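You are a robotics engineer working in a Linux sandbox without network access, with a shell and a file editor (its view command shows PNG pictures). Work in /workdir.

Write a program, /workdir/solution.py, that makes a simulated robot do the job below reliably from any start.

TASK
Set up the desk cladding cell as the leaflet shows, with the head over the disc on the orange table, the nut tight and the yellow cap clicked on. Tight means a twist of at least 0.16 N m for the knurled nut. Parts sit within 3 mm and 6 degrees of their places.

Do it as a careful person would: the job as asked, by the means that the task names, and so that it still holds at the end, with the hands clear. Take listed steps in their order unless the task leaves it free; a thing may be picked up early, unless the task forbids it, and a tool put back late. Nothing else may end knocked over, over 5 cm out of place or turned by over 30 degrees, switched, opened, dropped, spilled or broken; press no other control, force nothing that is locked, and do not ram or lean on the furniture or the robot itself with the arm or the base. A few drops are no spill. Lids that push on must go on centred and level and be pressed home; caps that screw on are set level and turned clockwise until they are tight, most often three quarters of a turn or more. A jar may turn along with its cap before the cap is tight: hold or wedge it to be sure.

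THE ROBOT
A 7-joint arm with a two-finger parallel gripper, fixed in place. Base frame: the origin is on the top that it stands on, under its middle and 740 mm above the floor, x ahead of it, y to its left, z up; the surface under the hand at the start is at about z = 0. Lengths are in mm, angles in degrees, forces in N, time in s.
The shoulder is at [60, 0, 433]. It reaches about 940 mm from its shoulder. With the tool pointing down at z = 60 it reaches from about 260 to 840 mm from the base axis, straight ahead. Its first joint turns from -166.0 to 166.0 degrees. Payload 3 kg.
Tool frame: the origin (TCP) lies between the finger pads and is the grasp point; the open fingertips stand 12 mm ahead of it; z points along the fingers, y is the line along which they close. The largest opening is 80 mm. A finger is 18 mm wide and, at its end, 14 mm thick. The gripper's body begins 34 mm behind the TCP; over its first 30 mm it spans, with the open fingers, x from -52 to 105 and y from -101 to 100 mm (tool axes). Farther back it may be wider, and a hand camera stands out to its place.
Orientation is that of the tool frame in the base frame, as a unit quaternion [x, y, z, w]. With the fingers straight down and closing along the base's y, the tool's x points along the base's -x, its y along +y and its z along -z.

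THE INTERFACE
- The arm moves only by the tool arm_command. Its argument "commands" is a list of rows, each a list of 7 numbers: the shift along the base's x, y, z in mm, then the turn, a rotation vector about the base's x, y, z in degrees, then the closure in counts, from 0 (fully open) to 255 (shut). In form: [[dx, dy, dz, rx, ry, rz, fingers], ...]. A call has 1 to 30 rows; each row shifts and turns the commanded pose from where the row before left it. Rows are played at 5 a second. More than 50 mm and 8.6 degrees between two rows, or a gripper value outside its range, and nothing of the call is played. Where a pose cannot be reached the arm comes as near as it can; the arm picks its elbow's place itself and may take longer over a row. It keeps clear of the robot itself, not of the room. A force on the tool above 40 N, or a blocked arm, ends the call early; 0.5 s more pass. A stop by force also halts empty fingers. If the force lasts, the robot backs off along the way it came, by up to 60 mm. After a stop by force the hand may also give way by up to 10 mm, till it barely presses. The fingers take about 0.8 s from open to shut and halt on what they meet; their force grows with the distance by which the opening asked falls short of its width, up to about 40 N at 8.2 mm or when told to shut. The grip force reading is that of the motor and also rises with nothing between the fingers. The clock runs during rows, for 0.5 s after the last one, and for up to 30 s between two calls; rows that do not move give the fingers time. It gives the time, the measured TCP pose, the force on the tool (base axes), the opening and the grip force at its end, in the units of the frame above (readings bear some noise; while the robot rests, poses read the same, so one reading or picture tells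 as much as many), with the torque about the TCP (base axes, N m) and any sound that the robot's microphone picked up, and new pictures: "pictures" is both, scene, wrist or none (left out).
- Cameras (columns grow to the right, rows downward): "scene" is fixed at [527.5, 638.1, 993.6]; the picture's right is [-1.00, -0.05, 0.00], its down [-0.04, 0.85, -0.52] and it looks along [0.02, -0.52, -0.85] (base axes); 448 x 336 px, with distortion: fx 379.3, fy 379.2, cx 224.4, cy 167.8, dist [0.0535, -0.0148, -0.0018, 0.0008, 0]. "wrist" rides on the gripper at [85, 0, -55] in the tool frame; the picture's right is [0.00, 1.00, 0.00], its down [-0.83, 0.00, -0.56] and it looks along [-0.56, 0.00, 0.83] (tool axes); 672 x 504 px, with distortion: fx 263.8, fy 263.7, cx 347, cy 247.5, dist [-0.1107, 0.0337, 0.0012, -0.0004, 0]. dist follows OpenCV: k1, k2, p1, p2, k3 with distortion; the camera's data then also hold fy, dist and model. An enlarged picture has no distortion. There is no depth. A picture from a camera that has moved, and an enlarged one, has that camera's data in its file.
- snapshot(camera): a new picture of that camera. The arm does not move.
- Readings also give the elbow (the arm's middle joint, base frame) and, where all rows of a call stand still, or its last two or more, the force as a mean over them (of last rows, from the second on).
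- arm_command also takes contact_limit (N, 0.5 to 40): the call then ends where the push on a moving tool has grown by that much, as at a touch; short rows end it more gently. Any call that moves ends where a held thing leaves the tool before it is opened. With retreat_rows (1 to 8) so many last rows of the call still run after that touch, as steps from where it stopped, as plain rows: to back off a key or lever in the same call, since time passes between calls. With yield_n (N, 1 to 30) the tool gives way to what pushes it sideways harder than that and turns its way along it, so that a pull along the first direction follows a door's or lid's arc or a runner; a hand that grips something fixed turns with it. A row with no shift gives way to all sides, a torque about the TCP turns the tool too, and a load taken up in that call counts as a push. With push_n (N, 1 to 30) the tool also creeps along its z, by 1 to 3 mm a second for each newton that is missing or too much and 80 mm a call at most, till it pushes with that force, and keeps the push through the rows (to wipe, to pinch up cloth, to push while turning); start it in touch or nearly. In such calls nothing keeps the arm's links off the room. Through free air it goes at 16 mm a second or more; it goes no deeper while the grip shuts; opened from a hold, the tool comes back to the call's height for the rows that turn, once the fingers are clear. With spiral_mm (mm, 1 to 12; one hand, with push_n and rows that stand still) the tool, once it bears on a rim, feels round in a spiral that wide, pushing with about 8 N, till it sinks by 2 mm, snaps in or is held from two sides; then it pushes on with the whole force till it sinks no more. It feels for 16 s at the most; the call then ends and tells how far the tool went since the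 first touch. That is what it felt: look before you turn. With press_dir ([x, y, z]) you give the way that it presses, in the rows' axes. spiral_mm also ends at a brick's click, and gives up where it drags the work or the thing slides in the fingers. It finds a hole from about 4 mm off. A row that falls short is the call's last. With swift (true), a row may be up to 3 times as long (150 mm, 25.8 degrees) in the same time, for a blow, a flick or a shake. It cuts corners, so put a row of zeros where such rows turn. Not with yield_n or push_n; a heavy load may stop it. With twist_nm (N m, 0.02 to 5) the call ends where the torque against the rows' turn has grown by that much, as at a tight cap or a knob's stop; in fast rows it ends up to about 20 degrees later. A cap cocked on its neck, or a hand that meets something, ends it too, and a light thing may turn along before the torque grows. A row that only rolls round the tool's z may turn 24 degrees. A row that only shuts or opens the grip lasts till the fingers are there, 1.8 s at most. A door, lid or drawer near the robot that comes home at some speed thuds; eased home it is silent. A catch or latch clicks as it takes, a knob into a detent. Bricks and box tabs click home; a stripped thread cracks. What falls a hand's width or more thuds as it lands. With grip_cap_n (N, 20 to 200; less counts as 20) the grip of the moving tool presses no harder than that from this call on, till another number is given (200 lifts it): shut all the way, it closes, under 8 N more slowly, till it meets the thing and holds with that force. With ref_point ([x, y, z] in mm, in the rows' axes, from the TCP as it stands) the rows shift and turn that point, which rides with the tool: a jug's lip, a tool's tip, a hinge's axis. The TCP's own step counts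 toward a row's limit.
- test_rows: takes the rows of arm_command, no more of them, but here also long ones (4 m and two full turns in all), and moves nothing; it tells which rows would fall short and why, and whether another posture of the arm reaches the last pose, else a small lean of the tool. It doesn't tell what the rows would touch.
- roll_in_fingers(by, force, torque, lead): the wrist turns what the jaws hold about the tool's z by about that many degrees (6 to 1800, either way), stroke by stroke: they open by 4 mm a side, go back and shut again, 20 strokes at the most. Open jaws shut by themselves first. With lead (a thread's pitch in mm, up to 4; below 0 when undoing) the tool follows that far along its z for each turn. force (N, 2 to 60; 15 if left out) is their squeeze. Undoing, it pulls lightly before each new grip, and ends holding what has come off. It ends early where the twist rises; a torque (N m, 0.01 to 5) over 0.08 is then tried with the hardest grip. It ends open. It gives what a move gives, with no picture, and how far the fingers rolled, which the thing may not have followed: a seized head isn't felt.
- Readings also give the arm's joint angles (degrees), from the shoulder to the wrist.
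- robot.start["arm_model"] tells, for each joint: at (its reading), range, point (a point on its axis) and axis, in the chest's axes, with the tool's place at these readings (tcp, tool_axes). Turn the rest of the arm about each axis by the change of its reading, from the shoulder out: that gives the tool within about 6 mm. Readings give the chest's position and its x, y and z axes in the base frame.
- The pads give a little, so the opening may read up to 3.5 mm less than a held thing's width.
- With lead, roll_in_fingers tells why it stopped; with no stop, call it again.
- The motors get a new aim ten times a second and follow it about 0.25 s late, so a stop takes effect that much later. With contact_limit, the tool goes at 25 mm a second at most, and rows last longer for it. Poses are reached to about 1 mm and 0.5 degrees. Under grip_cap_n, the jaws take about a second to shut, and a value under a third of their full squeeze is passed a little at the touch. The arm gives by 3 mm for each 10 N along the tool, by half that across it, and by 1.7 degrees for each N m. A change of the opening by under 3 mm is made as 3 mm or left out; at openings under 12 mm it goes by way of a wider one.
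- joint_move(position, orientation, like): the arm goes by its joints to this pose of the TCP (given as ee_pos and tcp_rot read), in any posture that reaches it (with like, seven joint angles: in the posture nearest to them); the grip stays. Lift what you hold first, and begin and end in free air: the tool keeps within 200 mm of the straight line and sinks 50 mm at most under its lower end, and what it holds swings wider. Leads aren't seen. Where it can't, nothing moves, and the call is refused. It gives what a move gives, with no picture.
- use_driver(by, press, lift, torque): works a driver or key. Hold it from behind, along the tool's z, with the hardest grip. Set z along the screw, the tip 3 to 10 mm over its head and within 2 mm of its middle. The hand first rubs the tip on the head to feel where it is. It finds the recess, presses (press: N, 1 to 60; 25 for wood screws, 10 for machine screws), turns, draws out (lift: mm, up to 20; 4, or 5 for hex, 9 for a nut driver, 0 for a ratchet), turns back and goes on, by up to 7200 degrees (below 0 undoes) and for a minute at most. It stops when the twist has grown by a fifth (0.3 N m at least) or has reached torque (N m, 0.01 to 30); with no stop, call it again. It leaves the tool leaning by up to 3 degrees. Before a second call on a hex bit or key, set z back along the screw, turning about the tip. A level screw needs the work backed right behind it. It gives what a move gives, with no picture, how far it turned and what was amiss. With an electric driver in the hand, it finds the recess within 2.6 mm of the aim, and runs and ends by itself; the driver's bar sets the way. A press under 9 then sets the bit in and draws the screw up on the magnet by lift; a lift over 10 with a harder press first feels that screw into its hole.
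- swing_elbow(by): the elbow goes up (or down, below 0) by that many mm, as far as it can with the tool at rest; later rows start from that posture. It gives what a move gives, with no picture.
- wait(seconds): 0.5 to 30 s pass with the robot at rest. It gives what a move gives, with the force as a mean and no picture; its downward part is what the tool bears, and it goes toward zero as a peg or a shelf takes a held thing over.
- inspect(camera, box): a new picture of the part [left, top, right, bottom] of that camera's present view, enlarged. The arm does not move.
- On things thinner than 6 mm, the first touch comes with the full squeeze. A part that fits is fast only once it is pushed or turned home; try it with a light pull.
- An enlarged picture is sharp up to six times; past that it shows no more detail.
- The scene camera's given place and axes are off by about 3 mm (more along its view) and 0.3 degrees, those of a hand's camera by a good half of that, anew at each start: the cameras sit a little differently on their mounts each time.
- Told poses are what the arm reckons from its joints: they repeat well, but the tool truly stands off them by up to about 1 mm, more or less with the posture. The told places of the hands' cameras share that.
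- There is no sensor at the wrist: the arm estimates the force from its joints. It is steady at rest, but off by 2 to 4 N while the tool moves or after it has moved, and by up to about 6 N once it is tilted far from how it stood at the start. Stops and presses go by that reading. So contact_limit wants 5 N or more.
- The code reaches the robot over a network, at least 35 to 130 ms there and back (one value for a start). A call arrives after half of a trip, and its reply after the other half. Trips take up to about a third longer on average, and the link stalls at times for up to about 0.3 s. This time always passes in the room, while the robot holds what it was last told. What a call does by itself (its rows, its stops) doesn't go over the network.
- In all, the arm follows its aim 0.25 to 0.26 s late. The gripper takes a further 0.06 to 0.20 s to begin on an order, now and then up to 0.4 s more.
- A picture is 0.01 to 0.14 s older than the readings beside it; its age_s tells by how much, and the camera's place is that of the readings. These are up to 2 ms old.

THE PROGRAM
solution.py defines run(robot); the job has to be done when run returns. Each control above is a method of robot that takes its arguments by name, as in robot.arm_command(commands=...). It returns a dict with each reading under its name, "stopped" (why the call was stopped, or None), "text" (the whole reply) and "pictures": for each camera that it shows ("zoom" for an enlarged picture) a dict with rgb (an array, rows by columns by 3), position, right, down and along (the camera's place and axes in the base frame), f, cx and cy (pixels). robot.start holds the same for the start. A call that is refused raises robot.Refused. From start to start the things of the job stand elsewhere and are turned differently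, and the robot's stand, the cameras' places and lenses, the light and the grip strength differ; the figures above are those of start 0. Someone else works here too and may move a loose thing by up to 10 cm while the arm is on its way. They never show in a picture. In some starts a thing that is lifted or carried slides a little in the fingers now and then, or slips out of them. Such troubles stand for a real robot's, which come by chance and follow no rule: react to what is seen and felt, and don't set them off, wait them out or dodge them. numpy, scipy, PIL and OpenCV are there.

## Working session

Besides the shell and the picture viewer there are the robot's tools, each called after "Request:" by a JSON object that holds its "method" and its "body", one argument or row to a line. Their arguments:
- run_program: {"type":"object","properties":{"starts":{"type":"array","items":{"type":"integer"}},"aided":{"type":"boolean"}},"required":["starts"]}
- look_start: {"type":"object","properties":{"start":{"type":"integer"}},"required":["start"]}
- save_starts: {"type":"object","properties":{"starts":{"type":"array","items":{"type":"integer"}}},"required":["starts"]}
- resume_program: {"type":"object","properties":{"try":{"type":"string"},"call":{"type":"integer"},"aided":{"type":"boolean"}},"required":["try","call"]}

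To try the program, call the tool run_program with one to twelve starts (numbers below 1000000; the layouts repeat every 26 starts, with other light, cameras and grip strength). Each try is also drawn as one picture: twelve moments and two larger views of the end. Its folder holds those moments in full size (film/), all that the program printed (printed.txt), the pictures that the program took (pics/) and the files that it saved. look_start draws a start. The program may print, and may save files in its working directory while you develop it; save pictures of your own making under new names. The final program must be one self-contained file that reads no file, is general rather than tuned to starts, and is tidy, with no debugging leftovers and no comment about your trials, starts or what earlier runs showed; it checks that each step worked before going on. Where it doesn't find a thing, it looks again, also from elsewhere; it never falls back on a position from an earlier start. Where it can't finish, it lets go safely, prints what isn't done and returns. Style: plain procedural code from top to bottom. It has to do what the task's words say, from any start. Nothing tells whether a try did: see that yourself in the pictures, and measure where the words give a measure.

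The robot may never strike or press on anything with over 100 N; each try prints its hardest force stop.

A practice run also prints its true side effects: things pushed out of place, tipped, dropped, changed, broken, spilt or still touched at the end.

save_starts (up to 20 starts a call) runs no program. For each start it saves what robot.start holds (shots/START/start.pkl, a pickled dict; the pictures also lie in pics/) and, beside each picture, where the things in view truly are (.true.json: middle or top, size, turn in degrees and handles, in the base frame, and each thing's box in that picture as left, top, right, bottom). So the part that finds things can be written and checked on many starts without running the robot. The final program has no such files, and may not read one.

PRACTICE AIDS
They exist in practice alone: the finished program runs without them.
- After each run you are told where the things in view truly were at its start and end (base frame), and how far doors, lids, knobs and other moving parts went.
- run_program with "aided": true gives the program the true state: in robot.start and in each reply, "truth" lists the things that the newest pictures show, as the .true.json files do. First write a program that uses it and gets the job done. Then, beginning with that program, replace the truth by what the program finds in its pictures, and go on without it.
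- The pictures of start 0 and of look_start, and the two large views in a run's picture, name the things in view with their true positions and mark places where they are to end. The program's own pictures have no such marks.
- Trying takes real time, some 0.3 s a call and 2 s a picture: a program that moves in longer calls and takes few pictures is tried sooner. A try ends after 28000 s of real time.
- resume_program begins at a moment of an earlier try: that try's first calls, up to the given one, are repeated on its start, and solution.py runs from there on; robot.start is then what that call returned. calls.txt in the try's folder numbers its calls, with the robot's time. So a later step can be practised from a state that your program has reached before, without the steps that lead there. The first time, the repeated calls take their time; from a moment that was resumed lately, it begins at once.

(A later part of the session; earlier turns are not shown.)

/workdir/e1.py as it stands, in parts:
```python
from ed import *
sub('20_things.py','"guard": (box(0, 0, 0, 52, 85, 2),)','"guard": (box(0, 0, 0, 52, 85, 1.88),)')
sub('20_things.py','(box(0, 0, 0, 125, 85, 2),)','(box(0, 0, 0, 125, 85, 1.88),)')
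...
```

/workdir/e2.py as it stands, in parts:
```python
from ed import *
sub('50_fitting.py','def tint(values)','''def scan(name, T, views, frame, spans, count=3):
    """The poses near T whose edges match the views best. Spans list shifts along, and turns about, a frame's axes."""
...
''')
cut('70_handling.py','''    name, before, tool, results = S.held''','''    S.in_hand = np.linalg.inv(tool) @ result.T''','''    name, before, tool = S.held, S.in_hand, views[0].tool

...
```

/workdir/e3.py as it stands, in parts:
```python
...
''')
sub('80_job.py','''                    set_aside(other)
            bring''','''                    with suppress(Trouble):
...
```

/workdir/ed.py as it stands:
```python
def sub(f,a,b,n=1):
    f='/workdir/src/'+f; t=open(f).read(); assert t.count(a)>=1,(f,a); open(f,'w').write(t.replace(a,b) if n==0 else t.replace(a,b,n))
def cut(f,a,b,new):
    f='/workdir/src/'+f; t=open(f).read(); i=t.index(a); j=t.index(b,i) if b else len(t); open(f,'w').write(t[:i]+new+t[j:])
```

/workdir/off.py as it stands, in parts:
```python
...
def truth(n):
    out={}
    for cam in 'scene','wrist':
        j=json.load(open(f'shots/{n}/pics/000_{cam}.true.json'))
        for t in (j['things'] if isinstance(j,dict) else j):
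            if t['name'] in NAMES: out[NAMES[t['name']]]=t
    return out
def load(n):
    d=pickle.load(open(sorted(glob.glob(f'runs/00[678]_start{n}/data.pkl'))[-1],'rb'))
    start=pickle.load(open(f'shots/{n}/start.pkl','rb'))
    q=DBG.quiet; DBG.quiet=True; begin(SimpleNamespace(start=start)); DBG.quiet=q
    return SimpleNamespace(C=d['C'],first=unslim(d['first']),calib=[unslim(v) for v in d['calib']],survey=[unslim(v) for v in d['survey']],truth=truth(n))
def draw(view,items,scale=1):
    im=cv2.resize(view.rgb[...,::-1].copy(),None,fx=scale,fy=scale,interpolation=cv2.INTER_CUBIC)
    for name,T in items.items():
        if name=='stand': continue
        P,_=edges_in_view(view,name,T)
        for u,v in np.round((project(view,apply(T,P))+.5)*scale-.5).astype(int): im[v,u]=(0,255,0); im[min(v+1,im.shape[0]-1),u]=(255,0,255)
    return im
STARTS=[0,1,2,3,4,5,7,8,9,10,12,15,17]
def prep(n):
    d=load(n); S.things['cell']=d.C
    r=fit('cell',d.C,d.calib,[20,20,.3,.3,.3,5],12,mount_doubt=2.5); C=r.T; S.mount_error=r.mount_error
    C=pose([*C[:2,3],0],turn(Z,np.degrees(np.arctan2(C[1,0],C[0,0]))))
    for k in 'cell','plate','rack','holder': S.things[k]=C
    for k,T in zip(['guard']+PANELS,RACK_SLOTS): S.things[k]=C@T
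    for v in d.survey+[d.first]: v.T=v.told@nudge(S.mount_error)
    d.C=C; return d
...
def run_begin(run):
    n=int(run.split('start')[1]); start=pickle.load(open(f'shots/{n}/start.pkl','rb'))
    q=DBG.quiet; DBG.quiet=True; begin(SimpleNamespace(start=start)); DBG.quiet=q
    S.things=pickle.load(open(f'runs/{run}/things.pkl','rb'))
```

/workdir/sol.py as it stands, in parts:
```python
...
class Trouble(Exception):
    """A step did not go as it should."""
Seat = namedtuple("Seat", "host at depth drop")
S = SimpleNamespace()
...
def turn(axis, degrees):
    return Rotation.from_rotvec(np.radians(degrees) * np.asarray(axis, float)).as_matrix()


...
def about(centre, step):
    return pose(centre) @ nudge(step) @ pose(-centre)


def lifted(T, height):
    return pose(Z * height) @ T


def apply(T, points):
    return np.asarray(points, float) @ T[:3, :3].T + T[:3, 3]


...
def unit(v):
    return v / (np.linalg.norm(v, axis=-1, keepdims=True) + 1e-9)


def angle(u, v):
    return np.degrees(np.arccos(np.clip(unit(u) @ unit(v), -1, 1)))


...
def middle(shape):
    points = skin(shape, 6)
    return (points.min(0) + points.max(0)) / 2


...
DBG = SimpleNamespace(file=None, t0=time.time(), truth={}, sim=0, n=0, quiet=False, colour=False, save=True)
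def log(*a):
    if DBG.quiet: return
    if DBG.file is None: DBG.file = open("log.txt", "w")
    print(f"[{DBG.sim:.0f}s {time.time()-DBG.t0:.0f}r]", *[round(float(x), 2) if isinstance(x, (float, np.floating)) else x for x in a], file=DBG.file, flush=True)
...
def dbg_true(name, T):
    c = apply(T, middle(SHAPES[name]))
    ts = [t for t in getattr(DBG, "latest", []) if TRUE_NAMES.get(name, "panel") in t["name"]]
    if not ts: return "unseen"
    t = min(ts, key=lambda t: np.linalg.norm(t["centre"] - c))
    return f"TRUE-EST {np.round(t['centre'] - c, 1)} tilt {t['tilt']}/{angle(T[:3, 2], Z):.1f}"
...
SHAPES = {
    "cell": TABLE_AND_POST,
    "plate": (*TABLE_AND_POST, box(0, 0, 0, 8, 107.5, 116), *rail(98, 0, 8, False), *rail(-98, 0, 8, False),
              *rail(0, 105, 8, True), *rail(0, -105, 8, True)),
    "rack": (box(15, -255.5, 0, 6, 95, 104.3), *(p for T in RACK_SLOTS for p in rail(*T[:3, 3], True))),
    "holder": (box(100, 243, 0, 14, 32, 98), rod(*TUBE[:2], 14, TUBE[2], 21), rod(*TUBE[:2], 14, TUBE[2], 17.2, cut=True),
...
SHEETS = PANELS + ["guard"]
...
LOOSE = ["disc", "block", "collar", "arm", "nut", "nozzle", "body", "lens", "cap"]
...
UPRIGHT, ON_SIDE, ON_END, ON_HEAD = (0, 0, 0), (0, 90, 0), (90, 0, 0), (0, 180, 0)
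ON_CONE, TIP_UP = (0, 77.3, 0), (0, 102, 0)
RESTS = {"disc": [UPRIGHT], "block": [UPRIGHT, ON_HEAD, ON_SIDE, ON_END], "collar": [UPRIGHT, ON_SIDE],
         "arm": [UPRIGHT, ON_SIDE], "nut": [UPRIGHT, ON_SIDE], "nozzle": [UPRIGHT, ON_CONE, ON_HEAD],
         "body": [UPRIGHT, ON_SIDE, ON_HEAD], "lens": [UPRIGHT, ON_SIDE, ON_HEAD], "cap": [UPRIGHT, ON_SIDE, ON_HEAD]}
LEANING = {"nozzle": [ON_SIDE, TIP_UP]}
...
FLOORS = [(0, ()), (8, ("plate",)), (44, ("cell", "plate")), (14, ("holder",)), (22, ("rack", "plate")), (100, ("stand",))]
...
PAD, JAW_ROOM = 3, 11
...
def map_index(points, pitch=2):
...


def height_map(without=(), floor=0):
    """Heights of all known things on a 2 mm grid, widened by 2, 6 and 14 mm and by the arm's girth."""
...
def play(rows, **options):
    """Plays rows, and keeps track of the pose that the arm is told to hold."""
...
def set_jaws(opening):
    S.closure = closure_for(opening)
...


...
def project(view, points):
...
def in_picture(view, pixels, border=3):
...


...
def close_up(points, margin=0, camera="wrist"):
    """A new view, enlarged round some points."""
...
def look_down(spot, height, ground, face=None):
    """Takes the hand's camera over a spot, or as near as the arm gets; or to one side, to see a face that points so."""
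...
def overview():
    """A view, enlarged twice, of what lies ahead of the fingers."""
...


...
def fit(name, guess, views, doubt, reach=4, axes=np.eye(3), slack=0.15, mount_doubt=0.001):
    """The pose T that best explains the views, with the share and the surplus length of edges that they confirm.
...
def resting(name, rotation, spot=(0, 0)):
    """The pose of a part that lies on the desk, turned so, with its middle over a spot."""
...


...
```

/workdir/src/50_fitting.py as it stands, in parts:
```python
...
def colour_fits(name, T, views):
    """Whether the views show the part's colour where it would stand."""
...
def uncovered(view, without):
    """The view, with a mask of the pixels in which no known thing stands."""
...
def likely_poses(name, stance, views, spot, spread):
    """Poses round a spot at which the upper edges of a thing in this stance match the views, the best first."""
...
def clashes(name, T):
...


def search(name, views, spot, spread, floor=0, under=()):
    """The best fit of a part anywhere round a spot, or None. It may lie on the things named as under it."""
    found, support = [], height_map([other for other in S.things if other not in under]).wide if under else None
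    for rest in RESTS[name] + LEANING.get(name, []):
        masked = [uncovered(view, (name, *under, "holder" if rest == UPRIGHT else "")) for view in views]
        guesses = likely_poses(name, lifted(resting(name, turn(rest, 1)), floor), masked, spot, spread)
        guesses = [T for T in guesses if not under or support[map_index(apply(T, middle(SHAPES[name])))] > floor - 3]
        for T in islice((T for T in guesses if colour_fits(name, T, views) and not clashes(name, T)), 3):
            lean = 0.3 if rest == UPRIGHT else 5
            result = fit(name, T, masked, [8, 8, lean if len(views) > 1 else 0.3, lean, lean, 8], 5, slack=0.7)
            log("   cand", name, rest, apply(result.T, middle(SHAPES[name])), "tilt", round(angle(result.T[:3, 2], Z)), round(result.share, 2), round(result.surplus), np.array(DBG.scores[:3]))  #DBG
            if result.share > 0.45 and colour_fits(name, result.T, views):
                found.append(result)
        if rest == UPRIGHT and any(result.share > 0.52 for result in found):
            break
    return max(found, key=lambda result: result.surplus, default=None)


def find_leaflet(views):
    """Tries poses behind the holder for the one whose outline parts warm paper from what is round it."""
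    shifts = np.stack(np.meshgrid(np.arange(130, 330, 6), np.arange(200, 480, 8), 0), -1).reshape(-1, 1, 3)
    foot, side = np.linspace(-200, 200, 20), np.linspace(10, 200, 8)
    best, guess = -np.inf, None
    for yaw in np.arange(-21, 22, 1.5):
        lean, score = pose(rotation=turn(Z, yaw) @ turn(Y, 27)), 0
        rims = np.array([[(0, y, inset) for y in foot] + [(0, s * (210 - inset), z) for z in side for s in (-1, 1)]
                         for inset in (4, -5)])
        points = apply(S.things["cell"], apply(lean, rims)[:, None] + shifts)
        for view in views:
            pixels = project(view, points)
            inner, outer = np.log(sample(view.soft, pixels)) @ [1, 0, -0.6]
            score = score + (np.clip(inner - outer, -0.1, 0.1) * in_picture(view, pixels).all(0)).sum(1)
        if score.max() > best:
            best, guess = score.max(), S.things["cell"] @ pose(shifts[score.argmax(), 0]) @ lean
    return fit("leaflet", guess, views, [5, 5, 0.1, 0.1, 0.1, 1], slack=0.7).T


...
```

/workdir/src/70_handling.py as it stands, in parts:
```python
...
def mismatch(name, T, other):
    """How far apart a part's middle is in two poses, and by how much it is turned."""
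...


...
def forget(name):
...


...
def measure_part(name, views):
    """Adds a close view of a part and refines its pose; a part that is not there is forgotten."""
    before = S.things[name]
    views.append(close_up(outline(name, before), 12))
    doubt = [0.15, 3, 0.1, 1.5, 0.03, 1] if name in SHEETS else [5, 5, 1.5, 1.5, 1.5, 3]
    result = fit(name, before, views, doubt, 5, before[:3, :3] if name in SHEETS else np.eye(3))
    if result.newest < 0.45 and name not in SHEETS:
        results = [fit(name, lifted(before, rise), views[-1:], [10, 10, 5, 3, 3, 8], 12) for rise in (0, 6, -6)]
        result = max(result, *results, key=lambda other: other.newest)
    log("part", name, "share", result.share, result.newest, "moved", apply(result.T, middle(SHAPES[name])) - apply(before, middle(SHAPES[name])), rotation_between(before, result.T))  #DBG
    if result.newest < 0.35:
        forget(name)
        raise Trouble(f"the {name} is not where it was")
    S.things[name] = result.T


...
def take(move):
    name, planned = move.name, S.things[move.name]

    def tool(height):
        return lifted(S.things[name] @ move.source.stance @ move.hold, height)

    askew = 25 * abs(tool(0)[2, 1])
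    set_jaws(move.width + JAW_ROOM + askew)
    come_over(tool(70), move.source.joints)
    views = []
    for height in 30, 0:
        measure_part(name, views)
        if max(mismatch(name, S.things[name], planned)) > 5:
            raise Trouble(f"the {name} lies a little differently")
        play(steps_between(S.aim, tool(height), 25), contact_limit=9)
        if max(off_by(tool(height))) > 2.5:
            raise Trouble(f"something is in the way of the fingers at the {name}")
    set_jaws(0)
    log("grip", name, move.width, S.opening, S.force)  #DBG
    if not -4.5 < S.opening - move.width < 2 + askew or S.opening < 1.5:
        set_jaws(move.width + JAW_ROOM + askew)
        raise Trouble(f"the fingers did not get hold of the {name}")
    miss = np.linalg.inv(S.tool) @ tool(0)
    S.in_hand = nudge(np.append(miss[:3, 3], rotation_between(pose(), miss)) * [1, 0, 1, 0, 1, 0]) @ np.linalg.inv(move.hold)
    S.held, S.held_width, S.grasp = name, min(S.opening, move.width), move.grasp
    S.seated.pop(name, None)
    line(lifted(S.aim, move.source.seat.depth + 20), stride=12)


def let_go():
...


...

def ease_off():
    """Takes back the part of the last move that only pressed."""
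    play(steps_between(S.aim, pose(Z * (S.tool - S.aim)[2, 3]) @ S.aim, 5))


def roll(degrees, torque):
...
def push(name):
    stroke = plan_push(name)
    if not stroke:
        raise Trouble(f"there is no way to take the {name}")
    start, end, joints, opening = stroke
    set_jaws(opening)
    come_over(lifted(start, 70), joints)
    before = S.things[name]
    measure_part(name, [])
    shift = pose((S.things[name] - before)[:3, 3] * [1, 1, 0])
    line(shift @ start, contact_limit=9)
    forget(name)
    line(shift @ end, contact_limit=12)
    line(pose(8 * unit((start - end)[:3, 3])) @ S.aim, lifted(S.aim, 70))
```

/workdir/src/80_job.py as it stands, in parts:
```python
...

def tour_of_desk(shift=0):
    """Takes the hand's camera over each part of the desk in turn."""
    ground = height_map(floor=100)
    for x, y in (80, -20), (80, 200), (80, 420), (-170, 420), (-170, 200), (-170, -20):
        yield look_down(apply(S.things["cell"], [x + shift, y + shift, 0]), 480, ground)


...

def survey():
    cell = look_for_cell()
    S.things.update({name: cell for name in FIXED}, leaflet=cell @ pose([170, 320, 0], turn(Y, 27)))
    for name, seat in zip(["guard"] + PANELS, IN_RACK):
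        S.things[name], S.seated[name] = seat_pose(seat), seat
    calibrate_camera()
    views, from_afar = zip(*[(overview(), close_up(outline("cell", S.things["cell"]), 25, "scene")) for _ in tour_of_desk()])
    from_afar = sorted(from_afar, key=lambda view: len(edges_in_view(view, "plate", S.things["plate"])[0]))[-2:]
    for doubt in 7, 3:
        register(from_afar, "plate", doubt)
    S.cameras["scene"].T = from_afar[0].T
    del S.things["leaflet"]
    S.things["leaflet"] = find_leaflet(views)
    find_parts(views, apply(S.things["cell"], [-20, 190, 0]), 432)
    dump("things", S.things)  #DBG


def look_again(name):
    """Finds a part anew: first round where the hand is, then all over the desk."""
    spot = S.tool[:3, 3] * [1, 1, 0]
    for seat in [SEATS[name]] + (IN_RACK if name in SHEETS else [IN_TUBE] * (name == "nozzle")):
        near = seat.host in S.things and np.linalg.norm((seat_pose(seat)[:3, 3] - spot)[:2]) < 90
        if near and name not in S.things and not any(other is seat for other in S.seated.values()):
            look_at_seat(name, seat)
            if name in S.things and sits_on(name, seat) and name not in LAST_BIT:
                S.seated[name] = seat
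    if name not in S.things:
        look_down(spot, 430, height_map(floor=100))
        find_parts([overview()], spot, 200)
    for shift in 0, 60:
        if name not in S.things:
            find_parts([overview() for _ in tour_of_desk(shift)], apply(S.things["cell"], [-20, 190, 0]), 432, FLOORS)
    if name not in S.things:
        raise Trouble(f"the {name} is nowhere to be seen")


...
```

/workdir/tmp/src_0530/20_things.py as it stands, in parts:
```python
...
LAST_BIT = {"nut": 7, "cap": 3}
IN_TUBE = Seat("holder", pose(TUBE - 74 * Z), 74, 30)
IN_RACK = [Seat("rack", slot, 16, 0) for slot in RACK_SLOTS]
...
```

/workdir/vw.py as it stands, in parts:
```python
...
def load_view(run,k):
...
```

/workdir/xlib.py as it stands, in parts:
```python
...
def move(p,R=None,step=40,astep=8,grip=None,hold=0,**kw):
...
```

```bash
cd /workdir && cat off.py | head -50; cat > t30.py <<'E'
from vw import *
run='019_start8'; run_begin(run); vs=[load_view(run,k) for k in range(94,101)]
DBG.quiet=True; ims=[]
best=None
for yaw in range(0,360,10):
    T=resting('nozzle',turn(Z,yaw)@turn(ON_CONE,1),(795,354))
    r=fit('nozzle',T,vs[1:],[8,8,5,5,5,8],5,slack=.7)
    if not best or r.share>best.share: best=r
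print(best.share,apply(best.T,middle(SHAPES['nozzle'])),best.T[:3,2])
for v in vs:
    p=project(v,apply(best.T,middle(SHAPES['nozzle'])))
    if in_picture(v,p,10):
        r=fit('nozzle',best.T,[v],[8,8,.3,5,5,8],5,slack=.7); print(r.share,apply(r.T,middle(SHAPES['nozzle'])))
        im=draw(v,{'nozzle':r.T},3); im=cv2.copyMakeBorder(im,200,200,200,200,0); x,y=(3*p).astype(int); ims.append(im[y:y+400,x:x+400])
cv2.imwrite('tmp/m.png',np.hstack(ims))
E
python3 t30.py
```

```text
import glob, json, pickle, time, sys
import sol
from sol import *
NAMES={'workpiece disc':'disc','small die block':'block','height collar':'collar','head arm':'arm','knurled nut':'nut','powder nozzle':'nozzle','head body':'body','lens barrel':'lens','yellow dust cap':'cap','gold spatter guard':'guard','leaflet':'leaflet'}
DBG.file=sys.stdout; DBG.save=False
def unslim(d):
    v=SimpleNamespace(**d); v.soft=cv2.GaussianBlur(v.rgb.astype(np.float32)+20,(0,0),0.8); v.level=np.percentile(v.soft.mean(2),75); v.mask=None; v.slack=getattr(v,"slack",0); return v
def truth(n):
    out={}
    for cam in 'scene','wrist':
        j=json.load(open(f'shots/{n}/pics/000_{cam}.true.json'))
        for t in (j['things'] if isinstance(j,dict) else j):
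            if t['name'] in NAMES: out[NAMES[t['name']]]=t
    return out
def load(n):
    d=pickle.load(open(sorted(glob.glob(f'runs/00[678]_start{n}/data.pkl'))[-1],'rb'))
    start=pickle.load(open(f'shots/{n}/start.pkl','rb'))
    q=DBG.quiet; DBG.quiet=True; begin(SimpleNamespace(start=start)); DBG.quiet=q
    return SimpleNamespace(C=d['C'],first=unslim(d['first']),calib=[unslim(v) for v in d['calib']],survey=[unslim(v) for v in d['survey']],truth=truth(n))
def draw(view,items,scale=1):
    im=cv2.resize(view.rgb[...,::-1].copy(),None,fx=scale,fy=scale,interpolation=cv2.INTER_CUBIC)
    for name,T in items.items():
        if name=='stand': continue
        P,_=edges_in_view(view,name,T)
        for u,v in np.round((project(view,apply(T,P))+.5)*scale-.5).astype(int): im[v,u]=(0,255,0); im[min(v+1,im.shape[0]-1),u]=(255,0,255)
    return im
STARTS=[0,1,2,3,4,5,7,8,9,10,12,15,17]
def prep(n):
    d=load(n); S.things['cell']=d.C
    r=fit('cell',d.C,d.calib,[20,20,.3,.3,.3,5],12,mount_doubt=2.5); C=r.T; S.mount_error=r.mount_error
    C=pose([*C[:2,3],0],turn(Z,np.degrees(np.arctan2(C[1,0],C[0,0]))))
    for k in 'cell','plate','rack','holder': S.things[k]=C
    for k,T in zip(['guard']+PANELS,RACK_SLOTS): S.things[k]=C@T
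    for v in d.survey+[d.first]: v.T=v.told@nudge(S.mount_error)
    d.C=C; return d
def true_pose(name,t):
    R=turn(Z,t['yaw'])@turn(X,t['tilt'])
    return pose(np.array(t['centre'])-R@middle(SHAPES[name]),R)

def run_view(run,k,opening=80):
    f=glob.glob(f'runs/{run}/pics/{k:03d}_*.json')[0]; j=json.load(open(f)); j['rgb']=cv2.imread(f[:-4]+'png')[...,::-1]
    S.opening=opening; return make_view(j,'scene' not in f)
def run_begin(run):
    n=int(run.split('start')[1]); start=pickle.load(open(f'shots/{n}/start.pkl','rb'))
    q=DBG.quiet; DBG.quiet=True; begin(SimpleNamespace(start=start)); DBG.quiet=q
    S.things=pickle.load(open(f'runs/{run}/things.pkl','rb'))
0.6223353353721324 [795.76 353.17  11.17] [0.8  0.57 0.22]
0.6069074123053717 [796.4  354.53  11.09]
0.630266368862247 [795.74 354.15  11.13]
0.6714085960965456 [794.27 353.92  11.11]
0.5930246987206207 [794.95 352.57  11.07]
0.540420141673123 [796.67 353.03  11.09]
```

View /workdir/tmp/m.png

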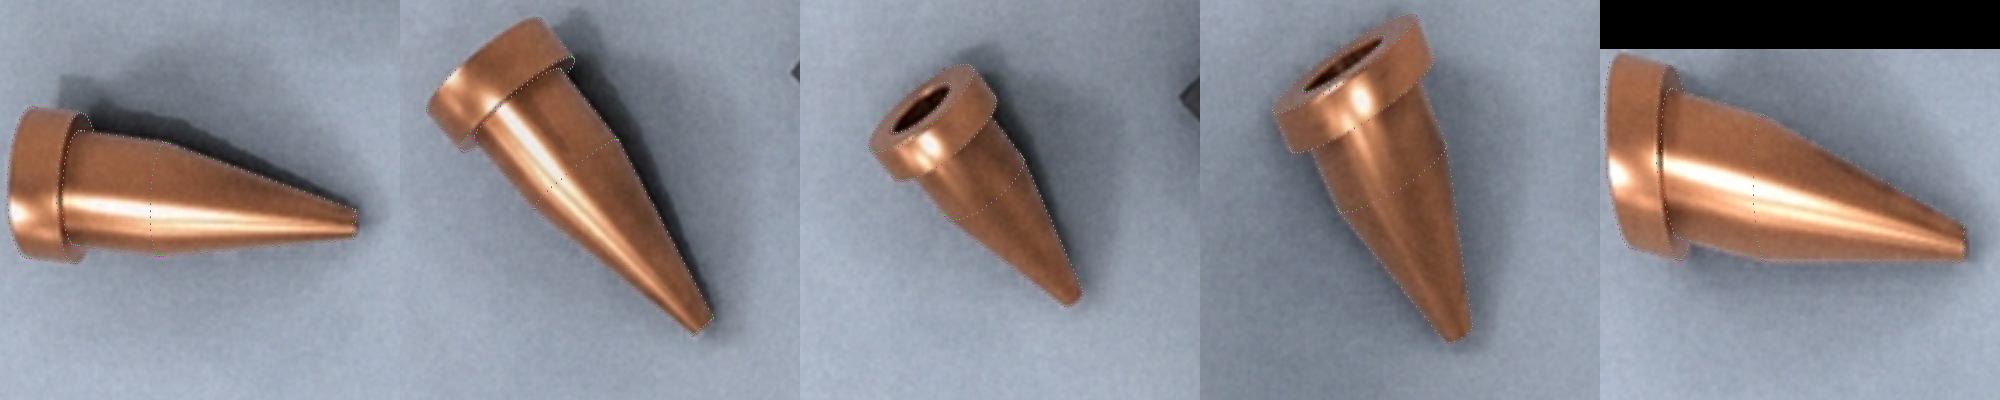

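```bash
cd /workdir && python3 - <<'E'
from ed import *
sub('70_handling.py','    if result.newest < 0.35:\n','    if result.newest < (0.2 if name in SHEETS else 0.35):\n')
cut('50_fitting.py','def search(','def find_leaflet(','''def settle(name, guess, views, masked):
    """The best fit near a rough guess. It has to hold both with and without the edges of other things."""
    lean, centre = 0.3 if guess[2, 2] > 0.99 else 5, apply(guess, middle(SHAPES[name]))

    def refined(T):
        return fit(name, T, masked, [8, 8, lean if len(views) > 1 else 0.3, lean, lean, 8], 5, slack=0.7)

    best = refined(guess)
    if best.share > 0.27 and abs(guess[2, 2]) < 0.99:
        others = [refined(about(centre, [0, 0, 0, 0, 0, yaw]) @ guess) for yaw in (-12, 12, 180)]
        best = max(best, refined(best.T), *others, key=lambda result: result.surplus)
    if best.share > 0.35:
        best = min(best, fit(name, best.T, views, [0.1] * 6, 2, slack=0.7), key=lambda result: result.share)
    log("   cand", name, apply(best.T, middle(SHAPES[name])), "tilt", round(angle(best.T[:3, 2], Z)), round(best.share, 2), round(best.surplus), np.array(DBG.scores[:3]))  #DBG
    return best


def search(name, views, spot, spread, floors):
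    """Fits of a part anywhere round a spot, the best first."""
    found = []
    for floor, under in floors:
        support = height_map([other for other in S.things if other not in under]).wide
        around = spot + spread * np.stack(np.meshgrid(np.linspace(-1, 1, 60), np.linspace(-1, 1, 60), 0), -1)
        for rest in (RESTS[name] + LEANING.get(name, [])) * int(support[map_index(around)].max() > floor - 3):
            masked = [uncovered(view, (name, *under, "holder" if rest == UPRIGHT else "")) for view in views]
            guesses = (T for T in likely_poses(name, lifted(resting(name, turn(rest, 1)), floor), masked, spot, spread)
                       if support[map_index(apply(T, middle(SHAPES[name])))] > floor - 3
                       and colour_fits(name, T, views) and not clashes(name, T))
            results = [settle(name, T, views, masked) for T in islice(guesses, 3)]
            found += [result for result in results if result.share > 0.36 and colour_fits(name, result.T, views)]
            found.sort(key=lambda result: -result.surplus)
            if found and is_plain(found[0]):
                return found
    return found


def is_plain(result):
    return result.T[2, 2] > 0.99 and result.share > 0.52 and result.surplus > 20


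''')
cut('80_job.py','def tour_of_desk','def survey','''def tour_of_desk():
    """Takes the hand's camera over each part of the desk in turn."""
    ground = height_map(floor=100)
    for x, y in (80, -20), (80, 200), (80, 420), (-170, 420), (-170, 200), (-170, -20):
        yield look_down(apply(S.things["cell"], [x, y, 0]), 480, ground)


def look_closer(name, T):
    """The fits of a part that hold in two near views, from above and from one side."""
    spot, views = apply(T, middle(SHAPES[name])), []
    for face in None, unit((spot - S.shoulder) * [1, 1, 0]):
        look_down(spot, 380, height_map(floor=100), face)
        views.append(close_up(spot[None], 80))
    return [result for result in search(name, views, spot, 70, FLOORS) if result.share > 0.47]


def find_parts(views, spot, spread, floors):
    """Checks the loose parts against the views, and searches round a spot for those that are not in their places."""
    for name in LOOSE:
        if name in S.things and name not in S.seated:
            result = fit(name, S.things[name], views, [3, 3, 0.5, 0.5, 0.5, 3], 4, slack=0.7)
            log("   check", name, result.share, result.surplus)  #DBG
            if result.share < 0.35 and result.surplus < -10:
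                forget(name)
    for name in "arm", "body", "nozzle", "cap", "nut", "lens", "disc", "block", "collar":
        tried = []
        for guess in [] if name in S.things else search(name, views, spot, spread, floors):
            if name not in S.things and len(tried) < 2 and all(mismatch(name, guess.T, T)[0] > 35 for T in tried):
                tried.append(guess.T)
                with suppress(Trouble):
                    for found in [guess] if is_plain(guess) and len(views) > 1 else look_closer(name, guess.T)[:1]:
                        S.things[name] = found.T
                        log("found", name, apply(found.T, middle(SHAPES[name])), round(angle(found.T[:3, 2], Z)), found.share, found.surplus, "guess", guess.share, dbg_true(name, found.T))  #DBG
                log("phantom", name, apply(guess.T, middle(SHAPES[name])), guess.share) if name not in S.things else 0  #DBG


''')
sub('80_job.py','''[-20, 190, 0]), 432)
    dump''','''[-20, 190, 0]), 432, FLOORS[:1])
    dump''')
cut('80_job.py','''    if name not in S.things:
        look_down(spot, 430''','''    if name not in S.things:
        raise''','''    others = apply(S.things["cell"], list(product((-220, 0, 220), range(-440, 700, 220), [0])))
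    others = others[np.abs(np.linalg.norm((others - S.shoulder)[:, :2], axis=1) - 530) < 330]
    for spot in [spot, *sorted(others, key=lambda other: np.linalg.norm(other - spot))]:
        if name in LOOSE and name not in S.things:
            with suppress(Trouble):
                look_down(spot, 450, height_map(floor=100))
                find_parts([overview()], spot, 220, FLOORS)
''')
sub('70_handling.py','''    if not stroke:
        raise''','''    if not stroke:
        forget(name)
        raise''')
sub('70_handling.py','''        set_jaws(move.width + JAW_ROOM + askew)
        raise Trouble(f"the fingers did not''','''        set_jaws(move.width + JAW_ROOM + askew)
        forget(name)
        raise Trouble(f"the fingers did not''')
E
python3 build.py; cat t2.py | head -30; grep -h "not where it was\|differently" runs/01*/log.txt | grep -v "panel\|guard\|collar" | head
```

```text
from off import *
import mont
for n in [int(a) for a in sys.argv[1:]] or STARTS:
    d=prep(n); S.things['leaflet']=find_leaflet(d.survey); print('== start',n); DBG.quiet=len(sys.argv)>2
    for name in ['arm','body','nozzle','cap','nut','lens','disc','block','collar']:
        t=time.time(); r=search(name,d.survey,apply(d.C,[-20,190,0]),432)
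        if r is None: print(name,'NOT FOUND'); continue
        S.things[name]=r.T; tr=d.truth.get(name)
        print(name,'err',apply(r.T,middle(SHAPES[name]))-tr['centre'] if tr else None,'tilt',round(angle(r.T[:3,2],Z),1),tr and tr['tilt'],'share',round(r.share,2),round(r.surplus),'dt',round(time.time()-t,1))
    mont.mont([draw(v,S.things) for v in d.survey],f'tmp/s{n}.png',3)
    pickle.dump(S.things,open(f'tmp/things{n}.pkl','wb'))
[496s 589r] TROUBLE the lens lies a little differently
[425s 472r] TROUBLE the nozzle is not where it was
[439s 488r] TROUBLE the nozzle is not where it was
[451s 504r] TROUBLE the nozzle is not where it was
[464s 519r] TROUBLE the nozzle is not where it was
[477s 535r] TROUBLE the nozzle is not where it was
[489s 550r] TROUBLE the nozzle is not where it was
[504s 564r] TROUBLE the nozzle is not where it was
[518s 579r] TROUBLE the nozzle is not where it was
[531s 595r] TROUBLE the nozzle is not where it was
```

```bash
cd /workdir && cat > t2.py <<'E'
from off import *
for n in [int(a) for a in sys.argv[1:]] or STARTS:
    DBG.quiet=True; d=prep(n); S.things['leaflet']=find_leaflet(d.survey); out=[]; t=time.time()
    for name in ['arm','body','nozzle','cap','nut','lens','disc','block','collar']:
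        r=search(name,d.survey,apply(d.C,[-20,190,0]),432,FLOORS[:1])
        if not r: out.append(name+' NOT FOUND'); continue
        k=len(r); r=r[0]; S.things[name]=r.T; tr=d.truth.get(name); e=np.linalg.norm(apply(r.T,middle(SHAPES[name]))-tr['centre']) if tr else -1
        if e>3 or not is_plain(r): out.append(f"{name} e{e:.1f} tilt {angle(r.T[:3,2],Z):.0f} {r.share:.2f} {r.surplus:.0f} n{k};")
    print(n,*out,round(time.time()-t))
E
(python3 t2.py 0 1 2 3 4 5 > tmp/a.txt & python3 t2.py 7 8 9 10 12 15 17 > tmp/b.txt; wait); cat tmp/a.txt tmp/b.txt; cat fake.py | head -70
```

```text
0 nozzle e3.7 tilt 0 0.64 134 n1; nut e3.1 tilt 0 0.69 188 n1; lens e5.2 tilt 0 0.52 70 n2; disc e3.4 tilt 0 0.65 235 n1; block e3.0 tilt 0 0.64 204 n3; collar e3.9 tilt 0 0.59 83 n2; 17
1 13
2 8
3 12
4 nozzle e3.3 tilt 78 0.58 116 n2; cap e1.3 tilt 0 0.51 41 n3; 21
5 nozzle e2.4 tilt 101 0.54 123 n2; cap e0.9 tilt 0 0.48 27 n2; 19
7 12
8 nozzle e2.0 tilt 180 0.58 81 n1; 14
9 13
10 cap e1.7 tilt 0 0.51 53 n2; 13
12 10
15 10
17 9
from off import *
import sol
class Refused(Exception): pass
class Fake:
    Refused=Refused
    def __init__(s,start): s.start=start; s.q=np.radians(start['joint angles']); s.T=pose(start['ee_pos'],Rotation.from_quat(start['tcp_rot']).as_matrix()); s.op=80; s.t=0; s.worst=(99,)
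    def reply(s,**k): return dict(ee_pos=s.T[:3,3].round(2).tolist(),tcp_rot=Rotation.from_matrix(s.T[:3,:3]).as_quat().tolist(),force=[0,0,0],opening=s.op,grip_force=0,time=s.t,text='',stopped=k.pop('stopped',None),**{'joint angles':np.degrees(s.q).tolist()},**k)
    def arm_command(s,commands,**k):
        for r in commands:
            T=about(s.T[:3,3],np.array(r[:6]))@s.T
            lo,hi=S.low,S.high; S.low,S.high=lo-.05,hi+.05
            q,ok=inverse(T[None],s.q[None]); S.low,S.high=lo,hi
            if not ok[0]: print('   short row at',s.T[:3,3],np.degrees(s.q).round()); break
            s.T,s.q=T,q[0]; s.op=max(80.2*(1-r[6]/255),s.width if r[6]==255 else 0)
            if r[:6]==[0,0,-1,0,0,0]: return s.reply(heard='snap')
        return s.reply()
    def joint_move(s,position,orientation,like):
        T=pose(position,Rotation.from_quat(orientation).as_matrix()); q,ok=inverse(T[None],np.radians(like)[None])
        if not ok[0]: raise Refused('no')
        s.T,s.q=T,q[0]; return s.reply()
    def roll_in_fingers(s,**k): s.op=41; return s.reply(stopped='torque asked for')
sol.dbg_reply=lambda r:0
sol.close_up=sol.register=sol.look_at_seat=sol.dbg_final=lambda *a:0; sol.measure_held=sol.measure_host=sol.measure_part=lambda *a:0
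_take,_push=sol.take,sol.push
def take(m): S.robot.width=m.width; _take(m)
def push(n):
    T=S.things[n]; p=plan_push(n); S.robot.width=0; _push(n); S.things[n]=pose((p[1][:3,3]-p[0][:3,3])*.9)@T
sol.take,sol.push=take,push
def survey():
    S.things=pickle.load(open(f'tmp/things{S.n}.pkl','rb'))
    S.things['wall']=S.things['cell']
    for k,s in zip(['guard']+PANELS,IN_RACK): S.seated[k]=s
sol.survey=survey
def la(n): raise Trouble('missing '+n)
sol.look_again=la
if __name__=='__main__':
  for n in map(int,sys.argv[1:]):
    print('== start',n); S.n=n; t=time.time()
    run(Fake(pickle.load(open(f'shots/{n}/start.pkl','rb')))); print('time',round(time.time()-t))
```

```bash
cd /workdir && grep -h FINAL runs/019_start{5,7,12,19}/log.txt runs/017_start{0,4,5}/log.txt | sed -E 's/ +/ /g; s/\[ /[/g; s/ \]/]/g; s/; panel 1.*//' | cut -c1-420; python3 - <<'E'
import json
j=json.load(open('/workdir/shots/7/pics/000_scene.true.json')); ts=j['things'] if isinstance(j,dict) else j
print(j.keys() if isinstance(j,dict) else '')
for t in ts: print({k:v for k,v in t.items() if k!='box'})
E
```

```text
[1138s 1423r] FINAL disc [-0.3 -1.6 0.3] tilt 0; block [0.6 -0.6 0.3] tilt 0; collar [-0.3 -0.7 0.3] tilt 1; arm [-0.3 -0.6 -0.7] tilt 1; nut [-0.5 -0.7 0.8] tilt 0; nozzle [0.7 -0.6 -1.7] tilt 1; body [-0.3 -0.5 -1.7] tilt 1; lens [-1.3 -0.5 -1.7] tilt 1; cap [-1.3 -0.6 -0.7] tilt 1
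[938s 1147r] FINAL disc [0.2 0.2 -0.1] tilt 0; block [0.2 0.3 -0.1] tilt 0; collar [1. 0.2 -0.1] tilt 1; arm [0.1 0.2 -1.1] tilt 1; nut [0. 0. 0.4] tilt 0; nozzle [1.2 0.2 -2.1] tilt 1; body [1.1 -1.8 -2.1] tilt 1; lens [1. -2.8 -2.1] tilt 1; cap [1.2 -2.8 -1.1] tilt 1
[871s 1069r] FINAL disc [0.2 0.5 -0.] tilt 0; block [0.7 0.1 -0.] tilt 0; collar [0.6 -0. -0.] tilt 1; arm [-0.1 -0.3 -1.] tilt 1; nut [0.5 0.1 0.5] tilt 0; nozzle [0.2 -0.5 -2.] tilt 1; body [0.3 0.5 -2.] tilt 1; lens [-0.7 0.5 -2.] tilt 1; cap [-1.8 1.5 -1.] tilt 1
[910s 1136r] FINAL disc [0. 0.6 -0.1] tilt 0; block [0.4 0.6 -0.1] tilt 0; collar [0. 1. -0.1] tilt 1; arm [0. 0.8 -1.1] tilt 1; nut [-0.2 1. 0.4] tilt 0; nozzle [1. 1.6 -2.1] tilt 1; body [0. 1.7 -2.1] tilt 1; lens [-1. 1.7 -2.1] tilt 1; cap [-1. 1.6 -1.1] tilt 1
[880s 1033r] FINAL disc [-0.2 1.8 0.2] tilt 0; block [0.2 0.5 0.2] tilt 0; collar [0.1 0.3 0.2] tilt 1; arm [-0.6 1.1 -0.8] tilt 1; nut [0. 0.4 0.7] tilt 0; nozzle [-0.2 0.8 -1.8] tilt 1; body [-1.2 0.9 -1.8] tilt 1; lens [-2.1 0.9 -1.8] tilt 1; cap [-3.2 1.8 -0.8] tilt 1
[565s 630r] FINAL disc [-1.7 0.1 -0.5] tilt 180; block [-0.5 0.1 -0.5] tilt 0; collar [-0.7 1.3 -0.5] tilt 0; arm [-0.7 0.2 -0.5] tilt 1; nut [-0.9 0.3 -0.] tilt 0; nozzle [8.3 274.1 -100.5] tilt 78; body [-250.7 134.2 -146.5] tilt 0; lens [-96.7 179.3 -184.5] tilt 0; cap [-151.7 247.1 -219.5] tilt 0
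[745s 871r] FINAL disc [-0.5 -0.5 -0.1] tilt 0; block [-0.5 -0.5 -0.1] tilt 0; collar [-0.5 -0.5 -0.1] tilt 1; arm [-0.5 -0.5 -1.1] tilt 1; nut [-0.7 -0.5 0.4] tilt 0; nozzle [0.5 -0.5 -1.1] tilt 1; body [-1.5 -0.4 -1.1] tilt 1; lens [-2.5 -0.4 -2.1] tilt 1; cap [-2.5 -0.5 -1.1] tilt 1
dict_keys(['time_s', 'things'])
{'name': 'workpiece disc', 'centre': [395.0, 307.0, 9.0], 'size': [56.0, 56.0, 18.0], 'yaw': -160.0, 'tilt': 0, 'foot_top_z': [0.0, 18.0]}
{'name': 'small die block', 'centre': [285.0, 51.0, 12.0], 'size': [44.0, 56.0, 24.0], 'yaw': -67.0, 'tilt': 0, 'foot_top_z': [0.0, 24.0]}
{'name': 'height collar', 'centre': [271.0, 240.0, 11.0], 'size': [34.0, 34.0, 22.0], 'yaw': 69.0, 'tilt': 0, 'foot_top_z': [0.0, 22.0]}
{'name': 'head arm', 'centre': [39.0, 431.0, 11.0], 'size': [44.0, 124.0, 22.0], 'yaw': -105.0, 'tilt': 0, 'foot_top_z': [0.0, 22.0]}
{'name': 'powder nozzle', 'centre': [120.0, 273.0, 43.0], 'size': [42.0, 42.0, 86.0], 'yaw': -131.0, 'tilt': 0, 'foot_top_z': [0.0, 86.0]}
{'name': 'head body', 'centre': [406.0, 138.0, 24.0], 'size': [44.0, 44.0, 48.0], 'yaw': 43.0, 'tilt': 0, 'foot_top_z': [0.0, 48.0]}
{'name': 'lens barrel', 'centre': [370.0, 467.0, 22.0], 'size': [36.0, 36.0, 44.0], 'yaw': 67.0, 'tilt': 0, 'foot_top_z': [0.0, 44.0]}
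{'name': 'green screen panel', 'centre': [833.0, 325.0, 69.0], 'size': [170.0, 4.0, 125.0], 'yaw': 90.0, 'tilt': 0, 'foot_top_z': [6.0, 131.0]}
{'name': 'green screen panel', 'centre': [889.0, 325.0, 69.0], 'size': [170.0, 4.0, 125.0], 'yaw': 90.0, 'tilt': 0, 'foot_top_z': [6.0, 131.0]}
{'name': 'green screen panel', 'centre': [777.0, 325.0, 69.0], 'size': [170.0, 4.0, 125.0], 'yaw': 90.0, 'tilt': 0, 'foot_top_z': [6.0, 131.0]}
{'name': 'gold spatter guard', 'centre': [721.0, 325.0, 32.0], 'size': [170.0, 4.0, 52.0], 'yaw': 90.0, 'tilt': 0, 'foot_top_z': [6.0, 58.0]}
{'name': 'knurled nut', 'centre': [195.0, 307.0, 8.0], 'size': [28.0, 28.0, 15.0], 'yaw': -24.0, 'tilt': 0, 'foot_top_z': [0.0, 15.0]}
{'name': 'yellow dust cap', 'centre': [144.0, 438.0, 8.0], 'size': [19.0, 19.0, 16.0], 'yaw': 173.0, 'tilt': 0, 'foot_top_z': [0.0, 16.0]}
```

```bash
cd /workdir && for r in 7 12 19; do python3 lg.py 019_start$r 'host (arm|nozzle|body|lens)|seated (arm|nut|nozzle|body|lens|cap)|truth (head arm|height)|snap' 200:640 | cut -c1-120 | awk '!/host/ || !s[$3]++'; done
```

```text
== 019_start7
202 truth head arm [512.0 328.0 143.0] yaw 0.0 tilt 0
220 truth head arm [510.0 328.0 133.0] yaw -3.0 tilt 0
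223 truth head arm [512.0 328.0 132.0] yaw 0.0 tilt 2
237 truth head arm [511.0 328.0 172.0] yaw 0.0 tilt 2
238 truth head arm [511.0 328.0 217.0] yaw 0.0 tilt 2
239 truth head arm [512.0 327.0 220.0] yaw 0.0 tilt 0
242 truth head arm [512.0 327.0 181.0] yaw 0.0 tilt 0
244 truth head arm [512.0 328.0 177.0] yaw 0.0 tilt 0
245 truth head arm [512.0 327.0 174.0] yaw 0.0 tilt 0
246 truth head arm [511.0 327.0 171.0] yaw 0.0 tilt 0
252 truth head arm [512.0 328.0 133.0] yaw 0.0 tilt 0
254 truth head arm [512.0 328.0 132.0] yaw 0.0 tilt 2
256 seated arm 0.92 1.91 TRUE-EST [0.1 0.2 -0.2] tilt 2/1.9
484 seated nut 0.16 0.0 TRUE-EST [-0.4 0.3 0.2] tilt 0/0.0
503 host arm share 0.76 moved [-0.55 -1.02 0.28] [-0.51 -0.02 -0.91]
526 seated nozzle 1.3 0.82 TRUE-EST [0.4 1.3 0.6] tilt 1/0.8
548 host nozzle share 0.45 moved [0.23 0.1 -0.33] [0.26 -0.12 -0.]
561 seated body 0.92 0.9 TRUE-EST [0.2 0.1 1.] tilt 1/0.9
580 host body share 0.7 moved [0.28 -0.2 0.41] [1.02 0.12 -0.04]
594 seated lens 0.43 0.71 TRUE-EST [0.7 0.1 -0.1] tilt 1/0.7
616 host lens share 0.7 moved [0.33 -0.03 -0.11] [0.28 -0.22 -0.]
626 . [513.5 285.6 232.0] heard: snap
630 seated cap 0.0 0.0 TRUE-EST [0.3 -0.5 0.9] tilt 1/0.0
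== 019_start12
201 truth head arm [388.0 361.0 51.0] yaw 180.0 tilt 0
204 truth head arm [506.0 112.0 219.0] yaw -135.0 tilt 0
207 truth head arm [506.0 113.0 181.0] yaw -135.0 tilt 0
208 truth head arm [506.0 113.0 177.0] yaw -135.0 tilt 0
209 truth head arm [506.0 114.0 175.0] yaw -135.0 tilt 0
210 truth head arm [506.0 113.0 173.0] yaw -135.0 tilt 0
216 truth head arm [506.0 113.0 133.0] yaw -135.0 tilt 0
218 truth head arm [506.0 113.0 132.0] yaw -135.0 tilt 2
220 seated arm 1.62 1.5 TRUE-EST [0.4 0.2 0.3] tilt 2/1.5
441 seated nut 0.13 0.0 TRUE-EST [0.5 -0. 0.6] tilt 0/0.0
458 host arm share 0.79 moved [0.65 0.08 0.09] [0.27 0.23 -0.31]
479 seated nozzle 0.69 0.54 TRUE-EST [0.5 0.1 1.1] tilt 1/0.5
499 host nozzle share 0.51 moved [-0.13 0.03 0.] [0.05 0.01 -0.]
511 seated body 0.29 1.44 TRUE-EST [0.2 0.7 1.3] tilt 1/1.4
532 host body share 0.7 moved [-0.01 0.16 -0.34] [-0.26 0.68 -0.06]
546 seated lens 1.28 1.1 TRUE-EST [0.5 -0.1 -0.5] tilt 1/1.1
568 host lens share 0.77 moved [-0.29 0. -0.24] [-0.08 -0.16 0.01]
578 . [477.3 143.2 232.6] heard: snap
581 seated cap 0.0 0.0 TRUE-EST [-1.1 0.5 0.9] tilt 1/0.0
== 019_start19
200 truth height collar [368.0 188.0 126.0] yaw 30.0 tilt 1
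202 truth height collar [368.0 188.0 116.0] yaw 30.0 tilt 1
204 truth height collar [367.0 188.0 111.0] yaw 31.0 tilt 0
222 truth head arm [283.0 480.0 51.0] yaw -10.0 tilt 0
223 truth head arm [283.0 480.0 96.0] yaw -10.0 tilt 0
225 truth head arm [329.0 188.0 219.0] yaw -90.0 tilt 0
228 truth head arm [328.0 188.0 181.0] yaw -90.0 tilt 0
230 truth head arm [328.0 188.0 177.0] yaw -90.0 tilt 0
230 truth head arm [328.0 188.0 174.0] yaw -90.0 tilt 0
231 truth head arm [327.0 188.0 172.0] yaw -90.0 tilt 0
238 truth head arm [328.0 188.0 133.0] yaw -90.0 tilt 0
240 truth head arm [328.0 188.0 132.0] yaw -90.0 tilt 2
241 seated arm 0.88 1.61 TRUE-EST [0.3 0.1 -0.3] tilt 2/1.6
434 seated nut 0.08 0.0 TRUE-EST [0.2 0.1 0.4] tilt 0/0.0
450 host arm share 0.78 moved [-0.87 0.34 0.34] [0.17 0.61 -0.85]
472 seated nozzle 1.05 1.04 TRUE-EST [0.9 -0.1 1.1] tilt 1/1.0
487 host nozzle share 0.51 moved [0.12 -0.36 -0.23] [-0.02 0.26 0.02]
499 seated body 0.79 1.34 TRUE-EST [0.2 0.5 -0.1] tilt 1/1.3
516 host body share 0.69 moved [0. -0.02 0.41] [0.31 -0.37 0.03]
529 seated lens 0.44 1.09 TRUE-EST [0.6 0.6 -0.5] tilt 1/1.1
549 host lens share 0.66 moved [0.02 0.21 -0.35] [0.01 -0.27 -0.]
559 . [287.5 190.0 235.9] heard: snap
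562 seated cap 0.0 0.0 TRUE-EST [0.1 0.4 0.9] tilt 1/0.0
```

```bash
cd /workdir && python3 - <<'E'
from ed import *
sub('70_handling.py','''    ease_off()
    let_go()
''','''    ease_off()
    if name in TOWARD_POST and seat.host:
        play([[*S.things["cell"][:3, 0] * TOWARD_POST[name], 0, 0, 0]])
    let_go()
''')
sub('20_things.py','''IN_TUBE = Seat(''','''# The head's weight bows the arm; that is made up for by setting its parts toward the post within their play.
TOWARD_POST = {"body": 1.3, "lens": 1.0}
IN_TUBE = Seat(''')
E
python3 build.py
python3 fake.py 2 2>&1 | tail -3
```

```text
[0s 64r] travel 3 0 to [ 202.52 -355.15  404.13] q [-74. -23.  -0. 145.  15.  66.  54.]
The cell is set up.
time 64
```

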